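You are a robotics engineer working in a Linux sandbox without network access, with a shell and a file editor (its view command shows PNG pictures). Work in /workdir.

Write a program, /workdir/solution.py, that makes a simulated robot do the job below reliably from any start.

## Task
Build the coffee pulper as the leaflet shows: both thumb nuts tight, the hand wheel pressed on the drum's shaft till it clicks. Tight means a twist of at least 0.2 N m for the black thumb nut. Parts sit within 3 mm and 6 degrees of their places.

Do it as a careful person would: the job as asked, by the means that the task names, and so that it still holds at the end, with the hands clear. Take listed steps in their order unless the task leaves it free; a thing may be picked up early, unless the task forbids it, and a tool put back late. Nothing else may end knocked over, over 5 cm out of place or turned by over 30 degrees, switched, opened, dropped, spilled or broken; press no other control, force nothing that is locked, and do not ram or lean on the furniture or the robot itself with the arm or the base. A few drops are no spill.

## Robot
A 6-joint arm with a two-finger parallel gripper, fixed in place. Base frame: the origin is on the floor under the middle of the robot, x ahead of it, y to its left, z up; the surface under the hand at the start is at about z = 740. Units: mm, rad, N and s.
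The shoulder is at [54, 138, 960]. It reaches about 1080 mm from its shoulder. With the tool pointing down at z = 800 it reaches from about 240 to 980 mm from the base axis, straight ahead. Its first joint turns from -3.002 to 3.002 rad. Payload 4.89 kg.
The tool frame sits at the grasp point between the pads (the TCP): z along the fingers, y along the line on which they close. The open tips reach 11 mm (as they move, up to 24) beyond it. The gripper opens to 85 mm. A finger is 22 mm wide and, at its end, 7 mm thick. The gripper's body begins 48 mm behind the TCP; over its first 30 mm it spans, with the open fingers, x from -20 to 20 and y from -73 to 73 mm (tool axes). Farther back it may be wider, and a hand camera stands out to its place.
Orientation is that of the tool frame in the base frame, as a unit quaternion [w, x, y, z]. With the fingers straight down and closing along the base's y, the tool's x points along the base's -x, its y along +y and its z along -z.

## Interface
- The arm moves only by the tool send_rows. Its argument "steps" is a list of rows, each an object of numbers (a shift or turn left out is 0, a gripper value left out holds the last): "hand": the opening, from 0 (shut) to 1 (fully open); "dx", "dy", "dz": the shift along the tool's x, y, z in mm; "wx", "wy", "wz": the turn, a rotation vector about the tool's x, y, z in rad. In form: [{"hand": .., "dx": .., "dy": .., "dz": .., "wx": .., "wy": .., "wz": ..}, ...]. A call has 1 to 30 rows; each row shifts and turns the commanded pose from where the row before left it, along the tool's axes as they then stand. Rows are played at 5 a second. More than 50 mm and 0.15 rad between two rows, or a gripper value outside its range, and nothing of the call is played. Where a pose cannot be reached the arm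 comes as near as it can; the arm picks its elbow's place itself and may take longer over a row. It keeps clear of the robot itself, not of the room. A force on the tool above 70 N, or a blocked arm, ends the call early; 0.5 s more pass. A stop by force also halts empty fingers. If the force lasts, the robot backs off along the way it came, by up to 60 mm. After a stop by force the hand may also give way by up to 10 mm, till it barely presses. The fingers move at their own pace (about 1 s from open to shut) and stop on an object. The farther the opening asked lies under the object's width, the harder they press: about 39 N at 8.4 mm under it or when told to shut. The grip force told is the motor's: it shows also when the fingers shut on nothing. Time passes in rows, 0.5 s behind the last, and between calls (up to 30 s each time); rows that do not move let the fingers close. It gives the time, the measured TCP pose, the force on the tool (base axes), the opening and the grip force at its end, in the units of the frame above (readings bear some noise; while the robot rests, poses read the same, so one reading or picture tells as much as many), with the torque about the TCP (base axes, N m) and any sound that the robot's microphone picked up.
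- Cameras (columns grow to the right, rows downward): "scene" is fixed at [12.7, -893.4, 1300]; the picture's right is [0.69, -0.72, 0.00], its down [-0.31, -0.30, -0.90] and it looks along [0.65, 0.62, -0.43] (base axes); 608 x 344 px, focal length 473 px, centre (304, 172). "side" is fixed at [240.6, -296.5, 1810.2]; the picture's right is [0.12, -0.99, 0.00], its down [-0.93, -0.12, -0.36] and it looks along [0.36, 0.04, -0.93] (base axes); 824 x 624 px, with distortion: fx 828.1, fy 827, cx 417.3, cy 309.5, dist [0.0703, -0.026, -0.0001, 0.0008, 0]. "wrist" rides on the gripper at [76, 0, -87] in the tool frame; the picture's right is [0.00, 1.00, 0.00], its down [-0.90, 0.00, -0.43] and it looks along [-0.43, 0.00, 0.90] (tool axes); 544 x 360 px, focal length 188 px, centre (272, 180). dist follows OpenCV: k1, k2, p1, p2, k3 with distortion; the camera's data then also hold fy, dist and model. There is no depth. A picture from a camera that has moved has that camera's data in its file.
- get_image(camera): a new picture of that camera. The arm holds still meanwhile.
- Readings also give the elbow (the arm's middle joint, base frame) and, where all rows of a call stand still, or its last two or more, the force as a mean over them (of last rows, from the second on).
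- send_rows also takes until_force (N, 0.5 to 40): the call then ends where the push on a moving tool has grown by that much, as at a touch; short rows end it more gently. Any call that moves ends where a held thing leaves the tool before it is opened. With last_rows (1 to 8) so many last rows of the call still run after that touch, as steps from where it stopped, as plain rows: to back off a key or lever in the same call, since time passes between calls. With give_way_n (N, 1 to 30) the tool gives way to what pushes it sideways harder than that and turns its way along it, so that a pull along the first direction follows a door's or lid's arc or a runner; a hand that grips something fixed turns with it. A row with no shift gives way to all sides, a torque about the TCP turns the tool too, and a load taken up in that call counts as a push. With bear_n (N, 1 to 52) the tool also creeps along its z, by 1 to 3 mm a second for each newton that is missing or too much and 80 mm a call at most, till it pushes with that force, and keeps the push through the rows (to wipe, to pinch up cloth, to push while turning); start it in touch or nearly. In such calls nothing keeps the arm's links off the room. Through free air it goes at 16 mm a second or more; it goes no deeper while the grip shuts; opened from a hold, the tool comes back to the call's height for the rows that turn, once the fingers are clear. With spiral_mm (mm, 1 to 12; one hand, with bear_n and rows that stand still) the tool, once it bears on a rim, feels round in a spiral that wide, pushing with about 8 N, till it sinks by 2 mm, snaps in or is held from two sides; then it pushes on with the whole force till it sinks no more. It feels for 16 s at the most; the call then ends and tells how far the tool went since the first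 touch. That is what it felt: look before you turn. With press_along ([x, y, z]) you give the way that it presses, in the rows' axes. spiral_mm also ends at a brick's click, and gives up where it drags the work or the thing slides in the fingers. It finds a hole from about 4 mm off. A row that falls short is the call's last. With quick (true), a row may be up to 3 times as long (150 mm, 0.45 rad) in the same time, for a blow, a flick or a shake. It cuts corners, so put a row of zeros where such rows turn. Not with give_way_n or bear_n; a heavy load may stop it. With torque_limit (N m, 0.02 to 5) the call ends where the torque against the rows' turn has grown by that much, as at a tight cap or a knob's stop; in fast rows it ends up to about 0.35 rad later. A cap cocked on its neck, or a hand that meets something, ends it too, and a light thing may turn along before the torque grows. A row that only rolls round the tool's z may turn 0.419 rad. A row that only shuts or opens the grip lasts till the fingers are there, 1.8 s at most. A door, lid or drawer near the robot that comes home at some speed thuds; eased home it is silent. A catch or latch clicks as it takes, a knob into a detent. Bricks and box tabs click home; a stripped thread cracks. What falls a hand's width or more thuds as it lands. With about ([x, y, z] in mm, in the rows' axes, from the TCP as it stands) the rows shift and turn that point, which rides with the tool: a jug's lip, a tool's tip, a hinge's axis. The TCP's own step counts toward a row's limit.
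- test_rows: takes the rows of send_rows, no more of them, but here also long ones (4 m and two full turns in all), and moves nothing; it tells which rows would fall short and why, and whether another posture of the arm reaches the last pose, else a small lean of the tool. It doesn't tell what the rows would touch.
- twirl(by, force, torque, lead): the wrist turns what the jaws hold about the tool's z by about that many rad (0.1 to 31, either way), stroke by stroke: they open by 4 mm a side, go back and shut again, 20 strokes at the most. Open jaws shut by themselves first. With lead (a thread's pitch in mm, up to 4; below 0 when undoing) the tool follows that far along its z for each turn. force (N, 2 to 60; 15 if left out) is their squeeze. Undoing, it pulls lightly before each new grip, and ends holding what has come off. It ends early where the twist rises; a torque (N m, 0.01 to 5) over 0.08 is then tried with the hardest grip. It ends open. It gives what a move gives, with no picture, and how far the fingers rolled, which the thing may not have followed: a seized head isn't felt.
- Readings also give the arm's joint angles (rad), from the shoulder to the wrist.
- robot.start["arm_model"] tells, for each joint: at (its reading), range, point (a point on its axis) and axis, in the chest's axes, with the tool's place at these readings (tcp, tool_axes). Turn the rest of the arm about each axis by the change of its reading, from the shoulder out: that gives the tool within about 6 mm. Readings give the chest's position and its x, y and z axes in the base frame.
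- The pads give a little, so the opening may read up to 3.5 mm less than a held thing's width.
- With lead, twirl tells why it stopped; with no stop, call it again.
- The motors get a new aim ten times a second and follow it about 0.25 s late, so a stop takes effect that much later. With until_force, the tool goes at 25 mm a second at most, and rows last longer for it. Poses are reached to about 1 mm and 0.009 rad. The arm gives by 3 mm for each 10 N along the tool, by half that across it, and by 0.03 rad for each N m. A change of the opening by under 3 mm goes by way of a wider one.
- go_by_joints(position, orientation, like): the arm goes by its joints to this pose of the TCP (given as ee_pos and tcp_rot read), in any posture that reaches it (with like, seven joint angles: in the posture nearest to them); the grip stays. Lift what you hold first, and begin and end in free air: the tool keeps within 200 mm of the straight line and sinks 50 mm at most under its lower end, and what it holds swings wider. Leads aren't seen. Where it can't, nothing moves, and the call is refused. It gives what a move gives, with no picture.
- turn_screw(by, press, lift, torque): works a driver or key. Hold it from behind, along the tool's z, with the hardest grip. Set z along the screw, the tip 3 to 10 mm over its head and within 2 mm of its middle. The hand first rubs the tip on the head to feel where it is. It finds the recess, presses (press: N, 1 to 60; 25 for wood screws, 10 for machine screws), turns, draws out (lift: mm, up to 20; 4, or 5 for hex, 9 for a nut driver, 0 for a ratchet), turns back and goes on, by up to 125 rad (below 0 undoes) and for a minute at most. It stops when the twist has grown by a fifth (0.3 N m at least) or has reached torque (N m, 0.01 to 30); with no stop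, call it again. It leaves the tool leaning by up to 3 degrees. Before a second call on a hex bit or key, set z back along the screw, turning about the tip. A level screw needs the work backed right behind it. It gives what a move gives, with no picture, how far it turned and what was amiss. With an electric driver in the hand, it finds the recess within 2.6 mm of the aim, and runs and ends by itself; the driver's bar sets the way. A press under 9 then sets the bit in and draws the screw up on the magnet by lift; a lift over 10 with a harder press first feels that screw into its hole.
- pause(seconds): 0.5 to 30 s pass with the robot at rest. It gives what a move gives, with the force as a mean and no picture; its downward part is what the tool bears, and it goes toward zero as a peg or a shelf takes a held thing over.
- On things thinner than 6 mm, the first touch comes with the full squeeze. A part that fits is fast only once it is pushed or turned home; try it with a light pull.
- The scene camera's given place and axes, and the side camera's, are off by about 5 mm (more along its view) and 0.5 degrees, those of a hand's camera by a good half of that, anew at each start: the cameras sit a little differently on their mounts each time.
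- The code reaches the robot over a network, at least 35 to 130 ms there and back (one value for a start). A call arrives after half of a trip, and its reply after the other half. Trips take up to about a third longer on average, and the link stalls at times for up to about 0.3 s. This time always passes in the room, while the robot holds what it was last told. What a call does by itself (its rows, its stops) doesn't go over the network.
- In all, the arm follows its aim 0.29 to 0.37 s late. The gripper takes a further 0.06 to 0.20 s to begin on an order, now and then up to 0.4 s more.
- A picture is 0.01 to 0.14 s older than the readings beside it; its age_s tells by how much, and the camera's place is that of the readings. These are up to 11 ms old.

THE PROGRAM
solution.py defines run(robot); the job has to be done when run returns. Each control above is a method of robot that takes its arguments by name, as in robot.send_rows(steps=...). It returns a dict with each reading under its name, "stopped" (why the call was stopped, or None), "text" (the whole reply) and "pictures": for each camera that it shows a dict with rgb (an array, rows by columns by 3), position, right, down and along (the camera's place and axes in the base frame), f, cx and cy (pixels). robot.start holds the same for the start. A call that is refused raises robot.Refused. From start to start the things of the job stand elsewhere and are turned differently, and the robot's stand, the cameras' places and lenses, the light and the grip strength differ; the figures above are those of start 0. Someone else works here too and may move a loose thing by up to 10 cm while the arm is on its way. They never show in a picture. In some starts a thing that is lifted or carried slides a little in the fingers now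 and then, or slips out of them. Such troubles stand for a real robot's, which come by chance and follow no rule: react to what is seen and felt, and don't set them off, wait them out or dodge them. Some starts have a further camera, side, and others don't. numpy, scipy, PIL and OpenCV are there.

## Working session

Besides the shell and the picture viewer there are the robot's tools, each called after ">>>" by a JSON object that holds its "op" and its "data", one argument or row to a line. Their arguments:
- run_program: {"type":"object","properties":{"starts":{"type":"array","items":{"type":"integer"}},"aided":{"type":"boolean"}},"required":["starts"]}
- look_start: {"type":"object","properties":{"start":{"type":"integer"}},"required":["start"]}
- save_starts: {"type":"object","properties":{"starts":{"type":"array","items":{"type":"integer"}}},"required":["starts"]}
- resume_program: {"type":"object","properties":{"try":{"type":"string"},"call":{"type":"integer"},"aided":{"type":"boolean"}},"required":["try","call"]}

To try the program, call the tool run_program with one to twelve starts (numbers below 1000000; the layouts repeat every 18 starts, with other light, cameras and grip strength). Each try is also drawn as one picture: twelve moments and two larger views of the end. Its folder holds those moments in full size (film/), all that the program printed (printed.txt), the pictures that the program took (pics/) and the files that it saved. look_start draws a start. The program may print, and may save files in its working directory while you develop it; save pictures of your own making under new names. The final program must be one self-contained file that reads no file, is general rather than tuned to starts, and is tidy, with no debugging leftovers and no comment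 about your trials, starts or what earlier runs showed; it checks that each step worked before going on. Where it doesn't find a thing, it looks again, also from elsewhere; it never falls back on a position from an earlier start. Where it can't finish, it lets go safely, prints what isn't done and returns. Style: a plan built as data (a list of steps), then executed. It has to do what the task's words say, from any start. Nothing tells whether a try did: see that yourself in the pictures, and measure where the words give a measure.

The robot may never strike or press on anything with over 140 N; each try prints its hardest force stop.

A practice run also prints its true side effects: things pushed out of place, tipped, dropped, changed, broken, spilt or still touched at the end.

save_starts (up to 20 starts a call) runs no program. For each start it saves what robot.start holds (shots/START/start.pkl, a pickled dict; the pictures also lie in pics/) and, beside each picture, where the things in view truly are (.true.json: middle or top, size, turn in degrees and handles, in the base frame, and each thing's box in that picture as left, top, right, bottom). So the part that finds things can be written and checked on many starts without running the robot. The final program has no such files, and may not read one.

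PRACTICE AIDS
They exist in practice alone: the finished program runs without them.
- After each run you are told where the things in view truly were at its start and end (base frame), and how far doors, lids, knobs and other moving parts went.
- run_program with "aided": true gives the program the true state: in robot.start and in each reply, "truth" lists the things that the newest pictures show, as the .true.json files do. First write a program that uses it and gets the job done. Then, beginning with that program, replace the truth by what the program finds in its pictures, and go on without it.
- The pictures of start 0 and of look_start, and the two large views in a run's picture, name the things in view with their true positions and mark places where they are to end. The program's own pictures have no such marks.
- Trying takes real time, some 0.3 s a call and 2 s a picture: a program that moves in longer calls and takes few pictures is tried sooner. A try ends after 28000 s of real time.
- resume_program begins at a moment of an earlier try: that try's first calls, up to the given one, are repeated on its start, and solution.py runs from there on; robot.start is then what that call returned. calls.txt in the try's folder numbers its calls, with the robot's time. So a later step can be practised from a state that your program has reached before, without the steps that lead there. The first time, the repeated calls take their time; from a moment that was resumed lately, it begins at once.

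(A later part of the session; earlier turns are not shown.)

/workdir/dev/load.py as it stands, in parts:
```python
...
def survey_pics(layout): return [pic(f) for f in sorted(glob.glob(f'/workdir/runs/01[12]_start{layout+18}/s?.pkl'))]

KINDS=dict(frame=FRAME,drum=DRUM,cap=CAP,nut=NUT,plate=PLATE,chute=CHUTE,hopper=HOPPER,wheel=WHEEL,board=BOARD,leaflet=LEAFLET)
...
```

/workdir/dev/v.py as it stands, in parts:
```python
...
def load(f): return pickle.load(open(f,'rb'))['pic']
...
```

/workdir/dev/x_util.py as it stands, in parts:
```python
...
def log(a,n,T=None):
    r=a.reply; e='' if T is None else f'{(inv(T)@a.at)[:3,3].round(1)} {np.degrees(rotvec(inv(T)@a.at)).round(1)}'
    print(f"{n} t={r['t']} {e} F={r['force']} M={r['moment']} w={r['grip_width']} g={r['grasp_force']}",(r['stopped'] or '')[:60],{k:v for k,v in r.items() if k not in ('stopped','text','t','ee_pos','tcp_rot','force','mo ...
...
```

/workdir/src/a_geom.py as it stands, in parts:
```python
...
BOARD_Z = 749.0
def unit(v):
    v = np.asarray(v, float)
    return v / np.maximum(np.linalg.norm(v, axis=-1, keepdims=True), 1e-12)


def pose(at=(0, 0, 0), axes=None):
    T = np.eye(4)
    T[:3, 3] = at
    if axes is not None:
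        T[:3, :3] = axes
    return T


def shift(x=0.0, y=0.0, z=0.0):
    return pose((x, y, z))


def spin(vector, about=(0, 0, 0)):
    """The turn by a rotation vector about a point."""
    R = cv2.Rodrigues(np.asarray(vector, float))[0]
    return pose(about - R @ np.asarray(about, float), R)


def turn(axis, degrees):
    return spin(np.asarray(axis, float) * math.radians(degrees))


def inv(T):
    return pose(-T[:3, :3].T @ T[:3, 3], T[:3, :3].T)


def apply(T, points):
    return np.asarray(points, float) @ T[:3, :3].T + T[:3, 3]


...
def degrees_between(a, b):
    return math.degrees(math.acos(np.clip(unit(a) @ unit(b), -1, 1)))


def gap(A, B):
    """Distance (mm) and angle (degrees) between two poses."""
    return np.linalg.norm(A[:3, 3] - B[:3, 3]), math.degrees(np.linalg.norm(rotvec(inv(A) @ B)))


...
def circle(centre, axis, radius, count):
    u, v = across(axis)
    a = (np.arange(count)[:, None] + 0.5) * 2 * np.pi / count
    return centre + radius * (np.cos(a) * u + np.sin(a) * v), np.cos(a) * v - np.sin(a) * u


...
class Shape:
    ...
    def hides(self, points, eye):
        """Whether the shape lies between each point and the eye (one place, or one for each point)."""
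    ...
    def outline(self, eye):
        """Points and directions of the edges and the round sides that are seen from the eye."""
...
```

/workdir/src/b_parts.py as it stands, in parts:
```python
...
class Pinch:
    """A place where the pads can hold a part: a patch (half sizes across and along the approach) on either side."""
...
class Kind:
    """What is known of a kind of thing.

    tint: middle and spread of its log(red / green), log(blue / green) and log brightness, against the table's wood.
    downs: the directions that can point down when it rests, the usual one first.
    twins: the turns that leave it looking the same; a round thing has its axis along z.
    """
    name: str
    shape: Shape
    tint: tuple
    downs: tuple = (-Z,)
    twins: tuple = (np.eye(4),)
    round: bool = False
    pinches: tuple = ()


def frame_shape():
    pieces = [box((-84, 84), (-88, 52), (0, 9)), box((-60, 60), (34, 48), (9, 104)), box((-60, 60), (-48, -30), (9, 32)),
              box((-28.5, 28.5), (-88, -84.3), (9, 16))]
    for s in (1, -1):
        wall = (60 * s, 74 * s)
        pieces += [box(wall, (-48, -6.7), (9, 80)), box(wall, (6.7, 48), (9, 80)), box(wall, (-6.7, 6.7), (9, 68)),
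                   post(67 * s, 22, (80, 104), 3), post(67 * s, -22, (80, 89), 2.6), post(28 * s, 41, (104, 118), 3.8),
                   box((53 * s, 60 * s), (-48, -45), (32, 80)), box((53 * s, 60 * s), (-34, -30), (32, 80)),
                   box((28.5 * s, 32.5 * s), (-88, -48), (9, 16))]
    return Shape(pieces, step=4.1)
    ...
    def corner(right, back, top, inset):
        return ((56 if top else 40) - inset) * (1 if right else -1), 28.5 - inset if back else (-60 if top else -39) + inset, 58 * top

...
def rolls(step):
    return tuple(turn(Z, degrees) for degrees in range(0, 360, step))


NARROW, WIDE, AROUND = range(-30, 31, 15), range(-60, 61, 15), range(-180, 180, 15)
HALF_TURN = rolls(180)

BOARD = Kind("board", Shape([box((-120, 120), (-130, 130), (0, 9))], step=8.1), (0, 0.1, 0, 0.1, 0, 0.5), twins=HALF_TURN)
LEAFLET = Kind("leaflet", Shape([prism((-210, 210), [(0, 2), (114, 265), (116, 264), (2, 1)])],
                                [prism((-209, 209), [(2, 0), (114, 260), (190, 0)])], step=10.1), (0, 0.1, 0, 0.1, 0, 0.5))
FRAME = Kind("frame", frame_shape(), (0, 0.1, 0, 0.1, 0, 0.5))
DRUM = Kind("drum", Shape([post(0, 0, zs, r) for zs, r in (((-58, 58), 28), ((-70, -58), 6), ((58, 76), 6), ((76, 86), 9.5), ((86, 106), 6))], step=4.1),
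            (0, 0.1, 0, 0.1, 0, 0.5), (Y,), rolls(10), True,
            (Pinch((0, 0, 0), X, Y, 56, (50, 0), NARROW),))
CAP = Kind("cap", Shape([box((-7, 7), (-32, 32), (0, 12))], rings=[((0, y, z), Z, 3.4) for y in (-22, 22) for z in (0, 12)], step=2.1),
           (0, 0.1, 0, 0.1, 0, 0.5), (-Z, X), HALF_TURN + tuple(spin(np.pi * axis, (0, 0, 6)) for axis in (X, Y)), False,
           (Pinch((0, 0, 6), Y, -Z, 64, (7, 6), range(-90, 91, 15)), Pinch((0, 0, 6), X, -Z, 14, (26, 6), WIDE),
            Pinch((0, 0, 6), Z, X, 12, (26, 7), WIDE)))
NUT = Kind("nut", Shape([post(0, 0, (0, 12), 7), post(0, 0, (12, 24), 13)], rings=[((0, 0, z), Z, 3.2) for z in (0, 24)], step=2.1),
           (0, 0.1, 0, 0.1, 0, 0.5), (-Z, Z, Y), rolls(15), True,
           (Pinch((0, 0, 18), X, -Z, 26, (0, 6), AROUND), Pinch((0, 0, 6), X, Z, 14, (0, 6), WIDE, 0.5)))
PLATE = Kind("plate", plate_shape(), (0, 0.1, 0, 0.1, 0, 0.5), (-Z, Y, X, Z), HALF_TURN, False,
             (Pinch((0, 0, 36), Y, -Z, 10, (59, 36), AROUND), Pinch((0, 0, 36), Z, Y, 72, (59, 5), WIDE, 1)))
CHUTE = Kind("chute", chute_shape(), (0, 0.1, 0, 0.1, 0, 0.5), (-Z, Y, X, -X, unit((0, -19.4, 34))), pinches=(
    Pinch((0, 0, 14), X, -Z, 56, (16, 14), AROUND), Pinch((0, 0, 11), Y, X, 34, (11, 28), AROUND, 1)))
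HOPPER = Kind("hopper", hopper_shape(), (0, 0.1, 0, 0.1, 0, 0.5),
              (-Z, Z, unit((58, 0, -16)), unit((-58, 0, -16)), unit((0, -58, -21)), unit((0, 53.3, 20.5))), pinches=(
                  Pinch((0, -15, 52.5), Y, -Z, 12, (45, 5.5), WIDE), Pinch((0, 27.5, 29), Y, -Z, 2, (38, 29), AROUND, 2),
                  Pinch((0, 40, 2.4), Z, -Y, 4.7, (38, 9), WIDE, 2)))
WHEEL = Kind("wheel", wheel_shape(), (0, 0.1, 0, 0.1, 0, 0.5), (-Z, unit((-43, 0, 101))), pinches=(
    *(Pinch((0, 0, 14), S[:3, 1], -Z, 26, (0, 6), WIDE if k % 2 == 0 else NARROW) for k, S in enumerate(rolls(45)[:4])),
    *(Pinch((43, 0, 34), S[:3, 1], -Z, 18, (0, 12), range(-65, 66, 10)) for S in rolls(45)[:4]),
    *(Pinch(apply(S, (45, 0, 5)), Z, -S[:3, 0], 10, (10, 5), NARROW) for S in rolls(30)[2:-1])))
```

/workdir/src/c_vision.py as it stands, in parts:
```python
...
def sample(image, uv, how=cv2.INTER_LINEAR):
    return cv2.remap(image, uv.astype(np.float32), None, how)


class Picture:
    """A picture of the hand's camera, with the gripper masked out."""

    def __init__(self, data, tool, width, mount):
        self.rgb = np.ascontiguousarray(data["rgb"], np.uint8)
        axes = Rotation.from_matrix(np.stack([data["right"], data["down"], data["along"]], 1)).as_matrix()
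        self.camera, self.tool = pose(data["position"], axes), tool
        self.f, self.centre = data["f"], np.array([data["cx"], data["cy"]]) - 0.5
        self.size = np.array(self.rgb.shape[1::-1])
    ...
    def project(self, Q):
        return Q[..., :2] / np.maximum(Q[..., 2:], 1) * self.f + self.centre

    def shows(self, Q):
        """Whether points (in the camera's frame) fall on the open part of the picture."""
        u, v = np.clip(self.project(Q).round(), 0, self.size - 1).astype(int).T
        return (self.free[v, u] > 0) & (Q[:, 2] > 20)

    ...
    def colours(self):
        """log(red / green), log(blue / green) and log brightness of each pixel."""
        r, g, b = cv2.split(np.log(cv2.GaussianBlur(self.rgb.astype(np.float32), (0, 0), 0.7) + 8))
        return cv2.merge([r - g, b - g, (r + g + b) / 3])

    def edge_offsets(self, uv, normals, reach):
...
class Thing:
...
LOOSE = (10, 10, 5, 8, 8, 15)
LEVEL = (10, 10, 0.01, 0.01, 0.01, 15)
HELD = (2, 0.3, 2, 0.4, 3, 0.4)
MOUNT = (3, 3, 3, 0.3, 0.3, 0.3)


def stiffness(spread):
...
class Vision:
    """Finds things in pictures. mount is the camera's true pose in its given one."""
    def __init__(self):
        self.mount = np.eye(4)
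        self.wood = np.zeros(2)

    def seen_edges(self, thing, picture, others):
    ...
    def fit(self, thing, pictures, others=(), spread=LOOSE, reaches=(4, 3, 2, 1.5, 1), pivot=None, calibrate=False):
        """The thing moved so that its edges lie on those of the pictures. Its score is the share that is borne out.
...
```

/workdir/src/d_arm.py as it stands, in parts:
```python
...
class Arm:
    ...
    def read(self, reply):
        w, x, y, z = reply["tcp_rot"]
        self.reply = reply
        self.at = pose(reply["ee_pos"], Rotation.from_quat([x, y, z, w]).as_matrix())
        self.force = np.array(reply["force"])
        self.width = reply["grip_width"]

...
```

View /tmp/m.png

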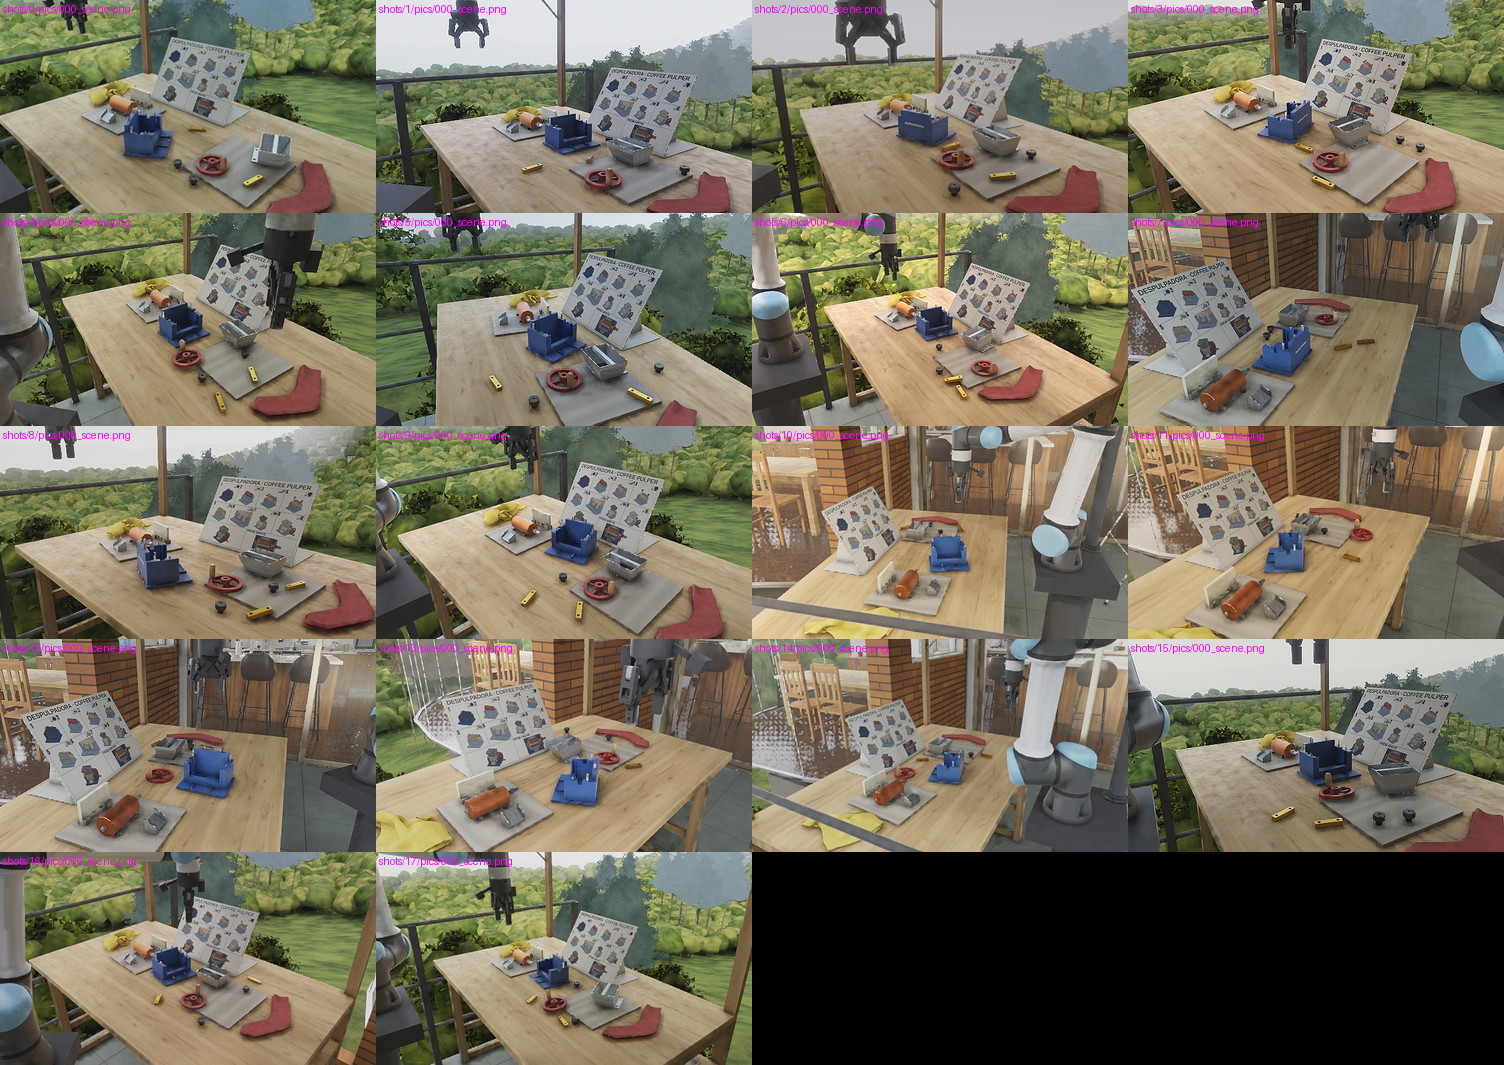

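```bash
cd /workdir && python3 - <<'E'
import re
s=open('src/b_parts.py').read()
s=s.replace('''    tint: middle and spread of its log(red / green), log(blue / green) and log brightness, against the table's wood.''','''    tint: middles and spreads of its log(red / green), log(blue / green) and log brightness, against the table's wood.''')
T={'BOARD':'GREY','LEAFLET':'GREY','FRAME':'BLUE','DRUM':'COPPER','CAP':'BRASS','NUT':'BLACK','PLATE':'GREY','CHUTE':'STEEL','HOPPER':'STEEL','WHEEL':'RED'}
for k,t in T.items():
    i=s.index(k+' = Kind('); j=s.index('(0, 0.1, 0, 0.1, 0, 0.5)',i); s=s[:j]+t+s[j+len('(0, 0.1, 0, 0.1, 0, 0.5)'):]
s=s.replace('''HALF_TURN = rolls(180)
''','''HALF_TURN = rolls(180)

WOOD = (0, 0, 0), (0.06, 0.08, 0.6)
GREY = (-0.11, 0.19, 0.1), (0.07, 0.08, 0.6)
STEEL = (-0.14, 0.25, 0), (0.07, 0.09, 0.8)
BLACK = (-0.11, 0.24, -0.9), (0.08, 0.1, 0.3)
BLUE = (-0.38, 0.65, -0.5), (0.22, 0.2, 1)
COPPER = (0.27, -0.16, -0.1), (0.11, 0.12, 0.6)
BRASS = (0.1, -0.52, -0.4), (0.12, 0.2, 0.7)
RED = (0.55, 0.14, -0.4), (0.2, 0.13, 0.7)
''')
s=s.replace('''    pinches: tuple = ()

''','''    pinches: tuple = ()

    @cached_property
    def rests(self):
        """Its poses on a level surface, with its middle over the origin."""
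        rests = []
        for down in self.downs:
            R = turn(unit(np.cross(down, -Z)) if abs(down[2]) < 1 else X, degrees_between(down, -Z))
            rests.append(shift(*-apply(R, self.shape.middle)[:2], -apply(R, self.shape.corners)[:, 2].min()) @ R)
        return rests

''')
open('src/b_parts.py','w').write(s)

s=open('src/c_vision.py').read().rstrip()+'\n'
s=s.replace('''        r, g, b = cv2.split(np.log(cv2.GaussianBlur(self.rgb.astype(np.float32), (0, 0), 0.7) + 8))
        return cv2.merge([r - g, b - g, (r + g + b) / 3])
''','''        return log_colours(self.rgb)
''').replace('''        """log(red / green), log(blue / green) and log brightness of each pixel."""
''','')
s=s.replace('''class Picture:''','''def log_colours(rgb):
    """log(red / green), log(blue / green) and log brightness (against the picture's median) of each pixel."""
    r, g, b = cv2.split(np.log(cv2.GaussianBlur(rgb.astype(np.float32), (0, 0), 0.7) + 8))
    light = (r + g + b) / 3
    return cv2.merge([r - g, b - g, light - np.median(light[:len(light) * 2 // 3:3, ::3])])


class Picture:''')
s=s.replace('''        self.wood = np.zeros(2)
''','''        self.wood = np.array([0.13, -0.24, 0])

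    def balance(self, pictures):
        """Takes the colour of the table's wood from the pictures."""
        colours = np.vstack([p.colours[p.free > 0][::11] for p in pictures])
        self.wood[:2] = np.median(colours[(np.abs(colours - (0.25, -0.41, 0)) < (0.2, 0.29, 1)).all(1), :2], axis=0)

    def tinted(self, colours, tint):
        """How well colours agree with a tint, from 0 to 1."""
        return np.exp(-0.5 * np.square((colours - np.float32(self.wood + tint[0])) / np.float32(tint[1])).sum(-1))
''')
s+='''
    def tint_share(self, thing, pictures, others):
        """How well the pictures show the thing's colour where its body would be."""
        shares = []
        for picture in pictures:
            camera = picture.camera @ self.mount
            points = apply(thing.pose, thing.kind.shape.core)
            points = points[picture.shows(apply(inv(camera), points))]
            for other in others:
                M = inv(other.pose)
                points = points[~other.kind.shape.hides(apply(M, points), apply(M, camera[:3, 3]))]
            if len(points):
                uv = picture.project(apply(inv(camera), points))
                shares += list(self.tinted(sample(picture.colours, uv[None])[0], thing.kind.tint))
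        return sum(shares) / (len(shares) + 10)

    def search(self, kind, pictures, others, around, half, rests, count=6):
        """The likeliest poses of a kind at rest within a square of the table, best first."""
        cell = float(np.clip(kind.shape.radius / 20, 2, 8))
        margin = math.ceil(kind.shape.radius / cell) + 6
        size = 2 * math.ceil(half / cell)
        view = Overhead(self, pictures, kind.tint, np.subtract(around[:2], (size / 2 + margin) * cell), cell, size + 2 * margin)
        guesses = [shift(z=z) @ turn(Z, yaw) @ rest for rest in rests for yaw in distinct_yaws(kind, rest)
                   for z in ((TABLE_Z,) if kind in (BOARD, LEAFLET) else (TABLE_Z, BOARD_Z))]
        best, which = np.full((size, size), -1.0, np.float32), np.zeros((size, size), int)
        for index, guess in enumerate(guesses):
            score = view.match(kind, guess, margin)
            which[score > best] = index
            best = np.maximum(best, score)
        for other in others:
            if other.kind is not BOARD:
                hull = cv2.convexHull(view.cells(apply(other.pose, other.kind.shape.corners)).astype(np.int32) - margin)
                cv2.fillConvexPoly(best, hull, -1.0)
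        found = []
        for _ in range(count):
            row, column = np.unravel_index(best.argmax(), best.shape)
            at = view.corner + (np.array([column, row]) + margin) * cell
            found.append(Thing(kind, shift(*at) @ guesses[which[row, column]], best[row, column]))
            cv2.circle(best, (int(column), int(row)), 5, -1.0, -1)
        return found


def distinct_yaws(kind, rest):
    """Headings that cover all looks of a kind at a rest."""
    if kind.round and abs(rest[2, 2]) > 0.9:
        return [0]
    half_turn = inv(rest) @ turn(Z, 180) @ rest
    return range(0, 180 if any(gap(half_turn, twin)[1] < 1 for twin in kind.twins) else 360, 3 if kind is LEAFLET else 6)


class Overhead:
    """What several pictures agree on, as maps of level planes above the table."""

    def __init__(self, vision, pictures, tint, corner, cell, size):
        self.corner, self.cell, self.size = corner, cell, size
        self.layers, self.outlines, self.views = {}, {}, []
        for picture in pictures:
            camera = picture.camera @ vision.mount
            blur = 0.35 * cell * picture.f / (camera[2, 3] - TABLE_Z)
            image = cv2.merge([*cv2.split(picture.rgb.astype(np.float32)), vision.tinted(picture.colours, tint)])
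            self.views.append((picture, camera, cv2.GaussianBlur(image, (0, 0), blur)))

    def cells(self, points):
        return ((points[:, :2] - self.corner) / self.cell).round().astype(int)

    def layer(self, z):
        """For the plane at a height: the evidence for an edge in each of eight directions, then for the tint."""
        level = round((z - TABLE_Z) / self.cell / 2)
        if level not in self.layers:
            z = TABLE_Z + level * self.cell * 2
            plane = np.array([[self.cell, 0, self.corner[0]], [0, self.cell, self.corner[1]], [0, 0, z], [0, 0, 1]])
            total = np.zeros((4, self.size, self.size), np.float32)
            for picture, camera, image in self.views:
                lens = np.array([[picture.f, 0, picture.centre[0]], [0, picture.f, picture.centre[1]], [0, 0, 1]])
                flat, shown = (cv2.warpPerspective(source, lens @ (inv(camera) @ plane)[:3], (self.size,) * 2,
                                                   flags=cv2.INTER_LINEAR | cv2.WARP_INVERSE_MAP) for source in (image, picture.free))
                grid = np.arange(self.size, dtype=np.float32)
                ahead = (inv(camera) @ plane)[2].astype(np.float32)
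                shown = cv2.erode(shown, np.ones((3, 3))) * (ahead[0] * grid + ahead[1] * grid[:, None] + ahead[2] > 20)
                dx, dy = (cv2.Scharr(flat, -1, k, 1 - k, scale=1 / 32) for k in (1, 0))
                xx, yy, xy = (cv2.transform(a * b, np.float32([[1, 1, 1, 0]])) for a, b in ((dx, dx), (dy, dy), (dx, dy)))
                weight = shown / (xx + yy + 100)
                total += [(yy - xx) * weight, -2 * xy * weight, flat[..., 3] * shown, shown]
            cosine, sine, tint = total[:3] / (total[3] + 0.7)
            self.layers[level] = [cosine * math.cos(a) + sine * math.sin(a) for a in np.arange(8) * np.pi / 4] + [tint]
        return self.layers[level]

    def match(self, kind, guess, margin):
        """A map of how well the kind would fit, were the guess shifted there."""
        shape, eye = kind.shape, apply(inv(guess), (0, 0, guess[2, 3] + 350))
        key = tuple(guess[2, :3].round(3))
        if key not in self.outlines:
            eyes = circle(eye, guess[2, :3], 130, 4)[0]
            lines = np.vstack([np.hstack(shape.outline(eye)) for eye in eyes])
            lines = lines[(np.abs(lines[:, 3:] @ guess[2, :3]) < 0.95) & (apply(guess, lines[:, :3])[:, 2] < TABLE_Z + 130)]
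            self.outlines[key] = np.hsplit(np.random.default_rng(0).permutation(lines)[:140], 2)
        points, along = apply(guess, self.outlines[key][0]), self.outlines[key][1] @ guess[:3, :3].T
        directions = (np.arctan2(along[:, 1], along[:, 0]) * 8 / np.pi).round().astype(int) % 8
        corners, ways = apply(guess, shape.corners), circle(0, Z, 1, 16)[0]
        halo = corners[(corners @ ways.T).argmax(0)] + 4 * self.cell * ways
        halo[:, 2] = corners[:, 2].min()
        core = apply(guess, shape.core)
        core = core[core[:, 2] < TABLE_Z + 130][:30]
        size, score = self.size - 2 * margin, 0
        for places, channels, weight in ((points, directions, 1), (core, [8] * len(core), 0.4), (halo, [8] * len(halo), -0.2)):
            total = np.zeros((size, size), np.float32)
            for (column, row), z, channel in zip((places[:, :2] / self.cell).round().astype(int) + margin, places[:, 2], channels):
                total += self.layer(z)[channel][row:row + size, column:column + size]
            score = score + total * (weight / len(places))
        return score
'''
open('src/c_vision.py','w').write(s)
E
cat > dev/g2.py <<'E'
exec(open('/workdir/dev/load.py').read())
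G=pickle.load(open('/workdir/dev/gt.pkl','rb'))
def err(t,g):
    e=[gap(t.pose@pose(t.kind.shape.middle),g.pose@w@pose(t.kind.shape.middle)) for w in t.kind.twins]
    return min(e,key=lambda e:e[0]+e[1])
for L in map(int,sys.argv[1:]):
    ps=survey_pics(L); v=Vision(); v.mount=G[L][0]; v.balance(ps); gt=[Thing(KINDS[n],p) for n,p in G[L][1]]
    known=[]; c=gt[0].middle
    for k in (FRAME,LEAFLET,BOARD,DRUM,WHEEL,HOPPER,PLATE,CHUTE,CAP,NUT):
        t0=time.time(); r=v.search(k,ps,known,c,520,k.rests[:1] if k is not NUT else k.rests); t1=time.time()
        line=f'{L} {k.name:8s} {t1-t0:.1f}s '
        for t in r[:4]:
            e=min((err(t,g) for g in gt if g.kind is k),key=lambda e:e[0])
            f=v.fit(t,ps,known,LEVEL); e2=min((err(f,g) for g in gt if g.kind is k),key=lambda e:e[0])
            line+=f'| {t.score:.2f} {f.score:.2f} {v.tint_share(f,ps,known):.2f} '+(f'*{e[0]:.0f},{e[1]:.0f}>{e2[0]:.0f},{e2[1]:.0f} ' if e[0]<20 else '')
        print(line,flush=True)
        known+=[g for g in gt if g.kind is k]
E
export OMP_NUM_THREADS=1; time python3 dev/g2.py 0 11
```

```text
0 frame    1.3s | 0.57 0.48 0.78 *0,0>0,0 | 0.41 0.20 0.72 | 0.40 0.09 0.55 | 0.38 0.08 0.60 
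0 leaflet  0.8s | 0.75 0.31 0.69 *10,1>5,1 | 0.57 0.18 0.59 | 0.53 0.15 0.30 | 0.52 0.20 0.49 
0 board    0.2s | 0.74 0.44 0.67 *6,1>3,0 | 0.59 0.40 0.73 *9,3>4,1 | 0.50 0.24 0.62 | 0.50 0.29 0.56 
0 drum     1.3s | 0.55 0.54 0.56 *3,1>1,0 | 0.49 0.49 0.52 | 0.36 0.21 0.45 | 0.29 0.08 0.32 
0 wheel    2.9s | 0.69 0.52 0.61 *3,177>2,179 | 0.44 0.26 0.38 *14,87>12,79 | 0.33 0.19 0.51 *16,165>15,160 | 0.32 0.20 0.35 *18,105>17,104 
0 hopper   1.4s | 0.58 0.39 0.80 | 0.56 0.49 0.79 *3,0>0,0 | 0.42 0.22 0.79 | 0.42 0.13 0.76 
0 plate    1.4s | 0.66 0.58 0.79 *2,1>0,0 | 0.65 0.48 0.81 *16,1>13,0 | 0.60 0.40 0.78 | 0.56 0.20 0.66 
0 chute    6.3s | 0.58 0.61 0.79 *2,1>0,0 | 0.46 0.26 0.79 *11,91>11,92 | 0.46 0.23 0.57 | 0.45 0.23 0.74 *14,179>12,178 
0 cap      2.9s | 0.73 0.54 0.60 *1,2>0,0 | 0.58 0.43 0.61 *1,6>0,0 | 0.50 0.37 0.58 *12,2>8,0 | 0.49 0.34 0.49 *14,2>11,1 
0 nut      5.5s | 0.68 0.65 0.53 *1,6>0,6 | 0.64 0.53 0.66 *1,3>0,3 | 0.40 0.40 0.02 | 0.39 0.37 0.03 
11 frame    0.9s | 0.48 0.34 0.76 *0,3>0,1 | 0.41 0.13 0.71 | 0.38 0.11 0.61 | 0.37 0.12 0.63 
11 leaflet  0.7s | 0.63 0.38 0.58 *7,3>4,2 | 0.49 0.35 0.53 | 0.48 0.41 0.59 | 0.47 0.39 0.57 
11 board    0.2s | 0.72 0.44 0.61 *6,1>2,1 | 0.70 0.35 0.74 *6,3>2,1 | 0.50 0.18 0.62 | 0.49 0.14 0.65 
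11 drum     1.2s | 0.47 0.38 0.50 | 0.45 0.44 0.57 *3,1>1,0 | 0.36 0.21 0.49 | 0.31 0.10 0.50 
11 wheel    3.0s | 0.66 0.35 0.65 *5,92>5,90 | 0.37 0.18 0.43 *13,12>12,14 | 0.35 0.18 0.40 *15,7>14,7 | 0.34 0.18 0.44 *16,104>15,103 
11 hopper   1.4s | 0.53 0.39 0.73 *0,3>0,1 | 0.43 0.32 0.66 | 0.39 0.14 0.65 | 0.37 0.11 0.64 
11 plate    1.1s | 0.51 0.33 0.72 *3,5>1,2 | 0.49 0.21 0.04 | 0.48 0.15 0.65 | 0.48 0.25 0.58 
11 chute    4.6s | 0.49 0.41 0.75 *2,6>1,1 | 0.46 0.20 0.79 *13,90>12,91 | 0.41 0.17 0.77 *14,84>15,84 | 0.40 0.14 0.73 
11 cap      2.2s | 0.55 0.38 0.63 *1,1>0,0 | 0.50 0.46 0.62 *1,2>0,0 | 0.42 0.28 0.52 *10,5>11,1 | 0.38 0.23 0.60 *12,1>12,1 
11 nut      3.9s | 0.53 0.42 0.73 *1,4>0,4 | 0.49 0.42 0.48 *1,6>0,6 | 0.37 0.25 0.73 *14,4>10,3 | 0.32 0.00 0.00 
real	0m50.171s
user	0m50.886s
sys	0m2.250s
```

```bash
cd /workdir && python3 - <<'E'
s=open('src/b_parts.py').read()
s=s.replace('''    twins: the turns that leave it looking the same; a round thing has its axis along z.
''','''    twins: the turns that leave it the same; a round thing has its axis along z.
    likes: the turns that leave it looking nearly the same.
''').replace('''    pinches: tuple = ()

    @cached''','''    pinches: tuple = ()
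    likes: tuple = ()

    @cached''')
s=s.replace("(Pinch((0, 0, 0), X, Y, 56, (50, 0), NARROW),))","(Pinch((0, 0, 0), X, Y, 56, (50, 0), NARROW),), (turn(Y, 180),))")
s=s.replace("Pinch((0, 0, 6), X, Z, 14, (0, 6), WIDE, 0.5)))","Pinch((0, 0, 6), X, Z, 14, (0, 6), WIDE, 0.5)),\n           (spin(np.pi * Y, (0, 0, 12)),))")
s=s.replace("Pinch((0, 0, 36), Z, Y, 72, (59, 5), WIDE, 1)))","Pinch((0, 0, 36), Z, Y, 72, (59, 5), WIDE, 1)),\n             (spin(np.pi * Y, (0, 0, 36)),))")
s=s.replace("Pinch((0, 0, 11), Y, X, 34, (11, 28), AROUND, 1)))","Pinch((0, 0, 11), Y, X, 34, (11, 28), AROUND, 1)), likes=HALF_TURN[1:])")
s=s.replace("Pinch((0, 40, 2.4), Z, -Y, 4.7, (38, 9), WIDE, 2)))","Pinch((0, 40, 2.4), Z, -Y, 4.7, (38, 9), WIDE, 2)), likes=(spin(np.pi * Z, (0, -15.5, 0)),))")
s=s.replace("for S in rolls(30)[2:-1])))","for S in rolls(30)[2:-1])), likes=rolls(90)[1:])")
open('src/b_parts.py','w').write(s)

s=open('src/c_vision.py').read()
s=s.replace('''    def search(self, kind,''','''    def judge(self, thing, pictures, others, spread, reaches=(5, 4, 3, 2, 1.5, 1)):
        """Fits a thing, and scores it by its edges and its colour."""
        found = self.fit(thing, pictures, others, spread, reaches)
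        found.score *= min(1.0, self.tint_share(found, pictures, others) / 0.4)
        return found

    def settle(self, thing, pictures, others):
        """The best of a thing's look-alike poses: level on the table or a board, or else as it leans."""
        guesses = [Thing(thing.kind, thing.pose @ like) for like in (np.eye(4), *thing.kind.likes)]
        loose = max((self.judge(guess, pictures, others, LOOSE) for guess in guesses), key=lambda t: t.score)
        level = self.judge(levelled(loose), pictures, others, LEVEL)
        return level if level.score > loose.score - 0.04 or thing.kind in (FRAME, BOARD, LEAFLET) else loose

    def locate(self, kind, pictures, others, around, half):
        """The best match for a kind within a square of the table; rare rests are tried if the usual one fails."""
        best = None
        for rests in filter(None, (kind.rests[:1], kind.rests[1:])):
            guesses = self.search(kind, pictures, others, around, half, rests)
            fits = sorted((self.judge(guess, pictures, others, LEVEL) for guess in guesses), key=lambda t: -t.score)
            fits = [self.settle(thing, pictures, others) for thing in fits[:2]]
            best = max(fits + ([best] if best else []), key=lambda t: t.score)
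            if best.score > SURE:
                break
        return best

    def search(self, kind,''')
s=s.replace('''def distinct_yaws(''','''def levelled(thing):
    """The thing in its nearest rest, on the table or on a board."""
    rest = max(thing.kind.rests, key=lambda rest: rest[2, :3] @ thing.pose[2, :3])
    down = thing.pose[:3, :3] @ -rest[2, :3]
    if thing.kind.round and abs(rest[2, 2]) < 0.1:
        down = -unit(Z - thing.pose[2, 2] * thing.pose[:3, 2])
    T = spin(unit(np.cross(down, -Z)) * math.radians(degrees_between(down, -Z)), thing.middle) @ thing.pose
    low = apply(T, thing.kind.shape.corners)[:, 2].min()
    on_board = low > (TABLE_Z + BOARD_Z) / 2 and thing.kind not in (BOARD, LEAFLET)
    return Thing(thing.kind, shift(z=(BOARD_Z if on_board else TABLE_Z) - low) @ T)


def distinct_yaws(''')
s=s.replace('''MOUNT = (3, 3, 3, 0.3, 0.3, 0.3)
''','''MOUNT = (3, 3, 3, 0.3, 0.3, 0.3)
LIKELY, SURE = 0.25, 0.4
''')
open('src/c_vision.py','w').write(s)
E
cat > dev/g2.py <<'E'
exec(open('/workdir/dev/load.py').read())
G=pickle.load(open('/workdir/dev/gt.pkl','rb'))
def err(t,g):
    e=[gap(t.pose@pose(t.kind.shape.middle),g.pose@w@pose(t.kind.shape.middle)) for w in t.kind.twins]
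    return min(e,key=lambda e:e[0]+e[1])
for L in map(int,sys.argv[1:]):
    ps=survey_pics(L); v=Vision(); v.mount=G[L][0]; v.balance(ps); gt=[Thing(KINDS[n],p) for n,p in G[L][1]]
    known=[]; c=gt[0].middle; line=f'{L} '; t0=time.time()
    for k in (FRAME,LEAFLET,DRUM,WHEEL,HOPPER,PLATE,CHUTE,CAP,CAP,NUT,NUT,BOARD,BOARD):
        t=v.locate(k,ps,known,c,520); e=min((err(t,g) for g in gt if g.kind is k),key=lambda e:e[0])
        line+=f'{k.name[:2]} {t.score:.2f} '+(f'!{e[0]:.0f},{e[1]:.0f} ' if e[0]>2.5 or e[1]>8 else '')
        known.append(t)
    print(line,f'{time.time()-t0:.0f}s',flush=True)
E
export OMP_NUM_THREADS=1; time (python3 dev/g2.py 0 1 2 3 4 5 6 7 8 > /tmp/a.txt & python3 dev/g2.py 9 10 11 12 13 14 15 16 17 > /tmp/b.txt; wait); cat /tmp/a.txt /tmp/b.txt
```

```text
0 fr 0.48 le 0.45 dr 0.55 wh 0.57 ho 0.49 pl 0.58 ch 0.61 ca 0.54 ca 0.40 nu 0.65 nu 0.53 bo 0.63 bo 0.46 !30,0  34s
1 fr 0.52 le 0.57 dr 0.59 wh 0.62 ho 0.51 pl 0.60 ch 0.59 ca 0.68 ca 0.54 nu 0.70 nu 0.62 bo 0.63 bo 0.49 !24,0  35s
2 fr 0.53 le 0.59 dr 0.58 wh 0.60 ho 0.47 pl 0.54 ch 0.52 ca 0.58 ca 0.53 nu 0.61 nu 0.54 bo 0.56 !4,0 bo 0.43 !54,0  34s
3 fr 0.52 le 0.34 !8,0 dr 0.58 wh 0.62 ho 0.49 pl 0.59 ch 0.59 ca 0.53 ca 0.41 nu 0.71 nu 0.68 bo 0.68 bo 0.44 !15,89  35s
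4 fr 0.50 le 0.43 !81,0 dr 0.58 wh 0.58 ho 0.47 pl 0.54 ch 0.58 ca 0.50 !2,9 ca 0.37 !12,0 nu 0.64 nu 0.57 bo 0.59 bo 0.42 !15,89  44s
5 fr 0.44 le 0.54 dr 0.53 wh 0.61 ho 0.46 pl 0.56 ch 0.51 ca 0.52 !3,11 ca 0.47 !2,14 nu 0.60 nu 0.52 bo 0.64 bo 0.57 !6,0  44s
6 fr 0.44 le 0.41 !6,2 dr 0.56 wh 0.52 !9,0 ho 0.45 !4,1 pl 0.57 ch 0.52 !10,1 ca 0.53 !9,12 ca 0.42 nu 0.60 !7,4 nu 0.59 !5,2 bo 0.48 !4,0 bo 0.45 !26,0  40s
7 fr 0.54 le 0.46 !82,0 dr 0.59 wh 0.63 ho 0.49 pl 0.60 ch 0.58 ca 0.53 ca 0.49 nu 0.71 nu 0.70 bo 0.66 bo 0.50 !31,0  37s
8 fr 0.58 le 0.47 !5,2 dr 0.60 wh 0.62 ho 0.54 pl 0.61 ch 0.61 ca 0.62 ca 0.55 nu 0.70 nu 0.69 bo 0.63 bo 0.50 !17,90  49s
9 fr 0.52 le 0.35 !4,0 dr 0.64 wh 0.59 ho 0.45 pl 0.59 ch 0.61 ca 0.52 !1,9 ca 0.51 nu 0.64 nu 0.64 bo 0.65 bo 0.45 !26,0  36s
10 fr 0.32 !9,1 le 0.48 !5,0 dr 0.61 wh 0.63 ho 0.52 pl 0.61 ch 0.59 ca 0.54 ca 0.52 nu 0.63 nu 0.63 bo 0.67 !3,0 bo 0.53 !29,0  34s
11 fr 0.35 le 0.47 dr 0.44 wh 0.48 ho 0.39 pl 0.38 ch 0.41 ca 0.46 ca 0.37 nu 0.42 nu 0.42 bo 0.54 bo 0.44 !17,90  48s
12 fr 0.39 !9,0 le 0.38 !7,0 dr 0.47 wh 0.43 !10,1 ho 0.47 !5,1 pl 0.51 !3,0 ch 0.45 ca 0.46 !10,0 ca 0.41 !5,5 nu 0.52 !5,7 nu 0.49 !4,9 bo 0.45 !3,1 bo 0.41 !15,90  36s
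13 fr 0.56 le 0.43 !6,2 dr 0.58 wh 0.62 ho 0.53 pl 0.57 ch 0.58 ca 0.56 ca 0.57 nu 0.69 nu 0.46 bo 0.65 bo 0.43 !492,88  41s
14 fr 0.51 le 0.49 dr 0.64 wh 0.60 ho 0.47 pl 0.63 ch 0.72 ca 0.59 ca 0.46 nu 0.60 nu 0.60 bo 0.62 bo 0.53 !29,0  44s
15 fr 0.45 le 0.41 !7,2 dr 0.60 wh 0.56 !4,4 ho 0.51 !5,0 pl 0.59 ch 0.66 ca 0.49 !6,10 ca 0.35 !727,90 nu 0.65 !10,1 nu 0.55 !10,3 bo 0.54 bo 0.36 !18,89  42s
16 fr 0.54 le 0.38 !5,1 dr 0.63 wh 0.57 ho 0.55 pl 0.61 ch 0.61 ca 0.67 ca 0.56 nu 0.70 !3,4 nu 0.69 bo 0.65 bo 0.33 !30,2  41s
17 fr 0.51 le 0.42 !83,0 dr 0.59 wh 0.63 ho 0.48 pl 0.61 ch 0.55 ca 0.52 ca 0.45 nu 0.61 nu 0.43 bo 0.65 !5,0 bo 0.61  54s
real	6m17.350s
user	11m37.520s
sys	0m15.330s
```

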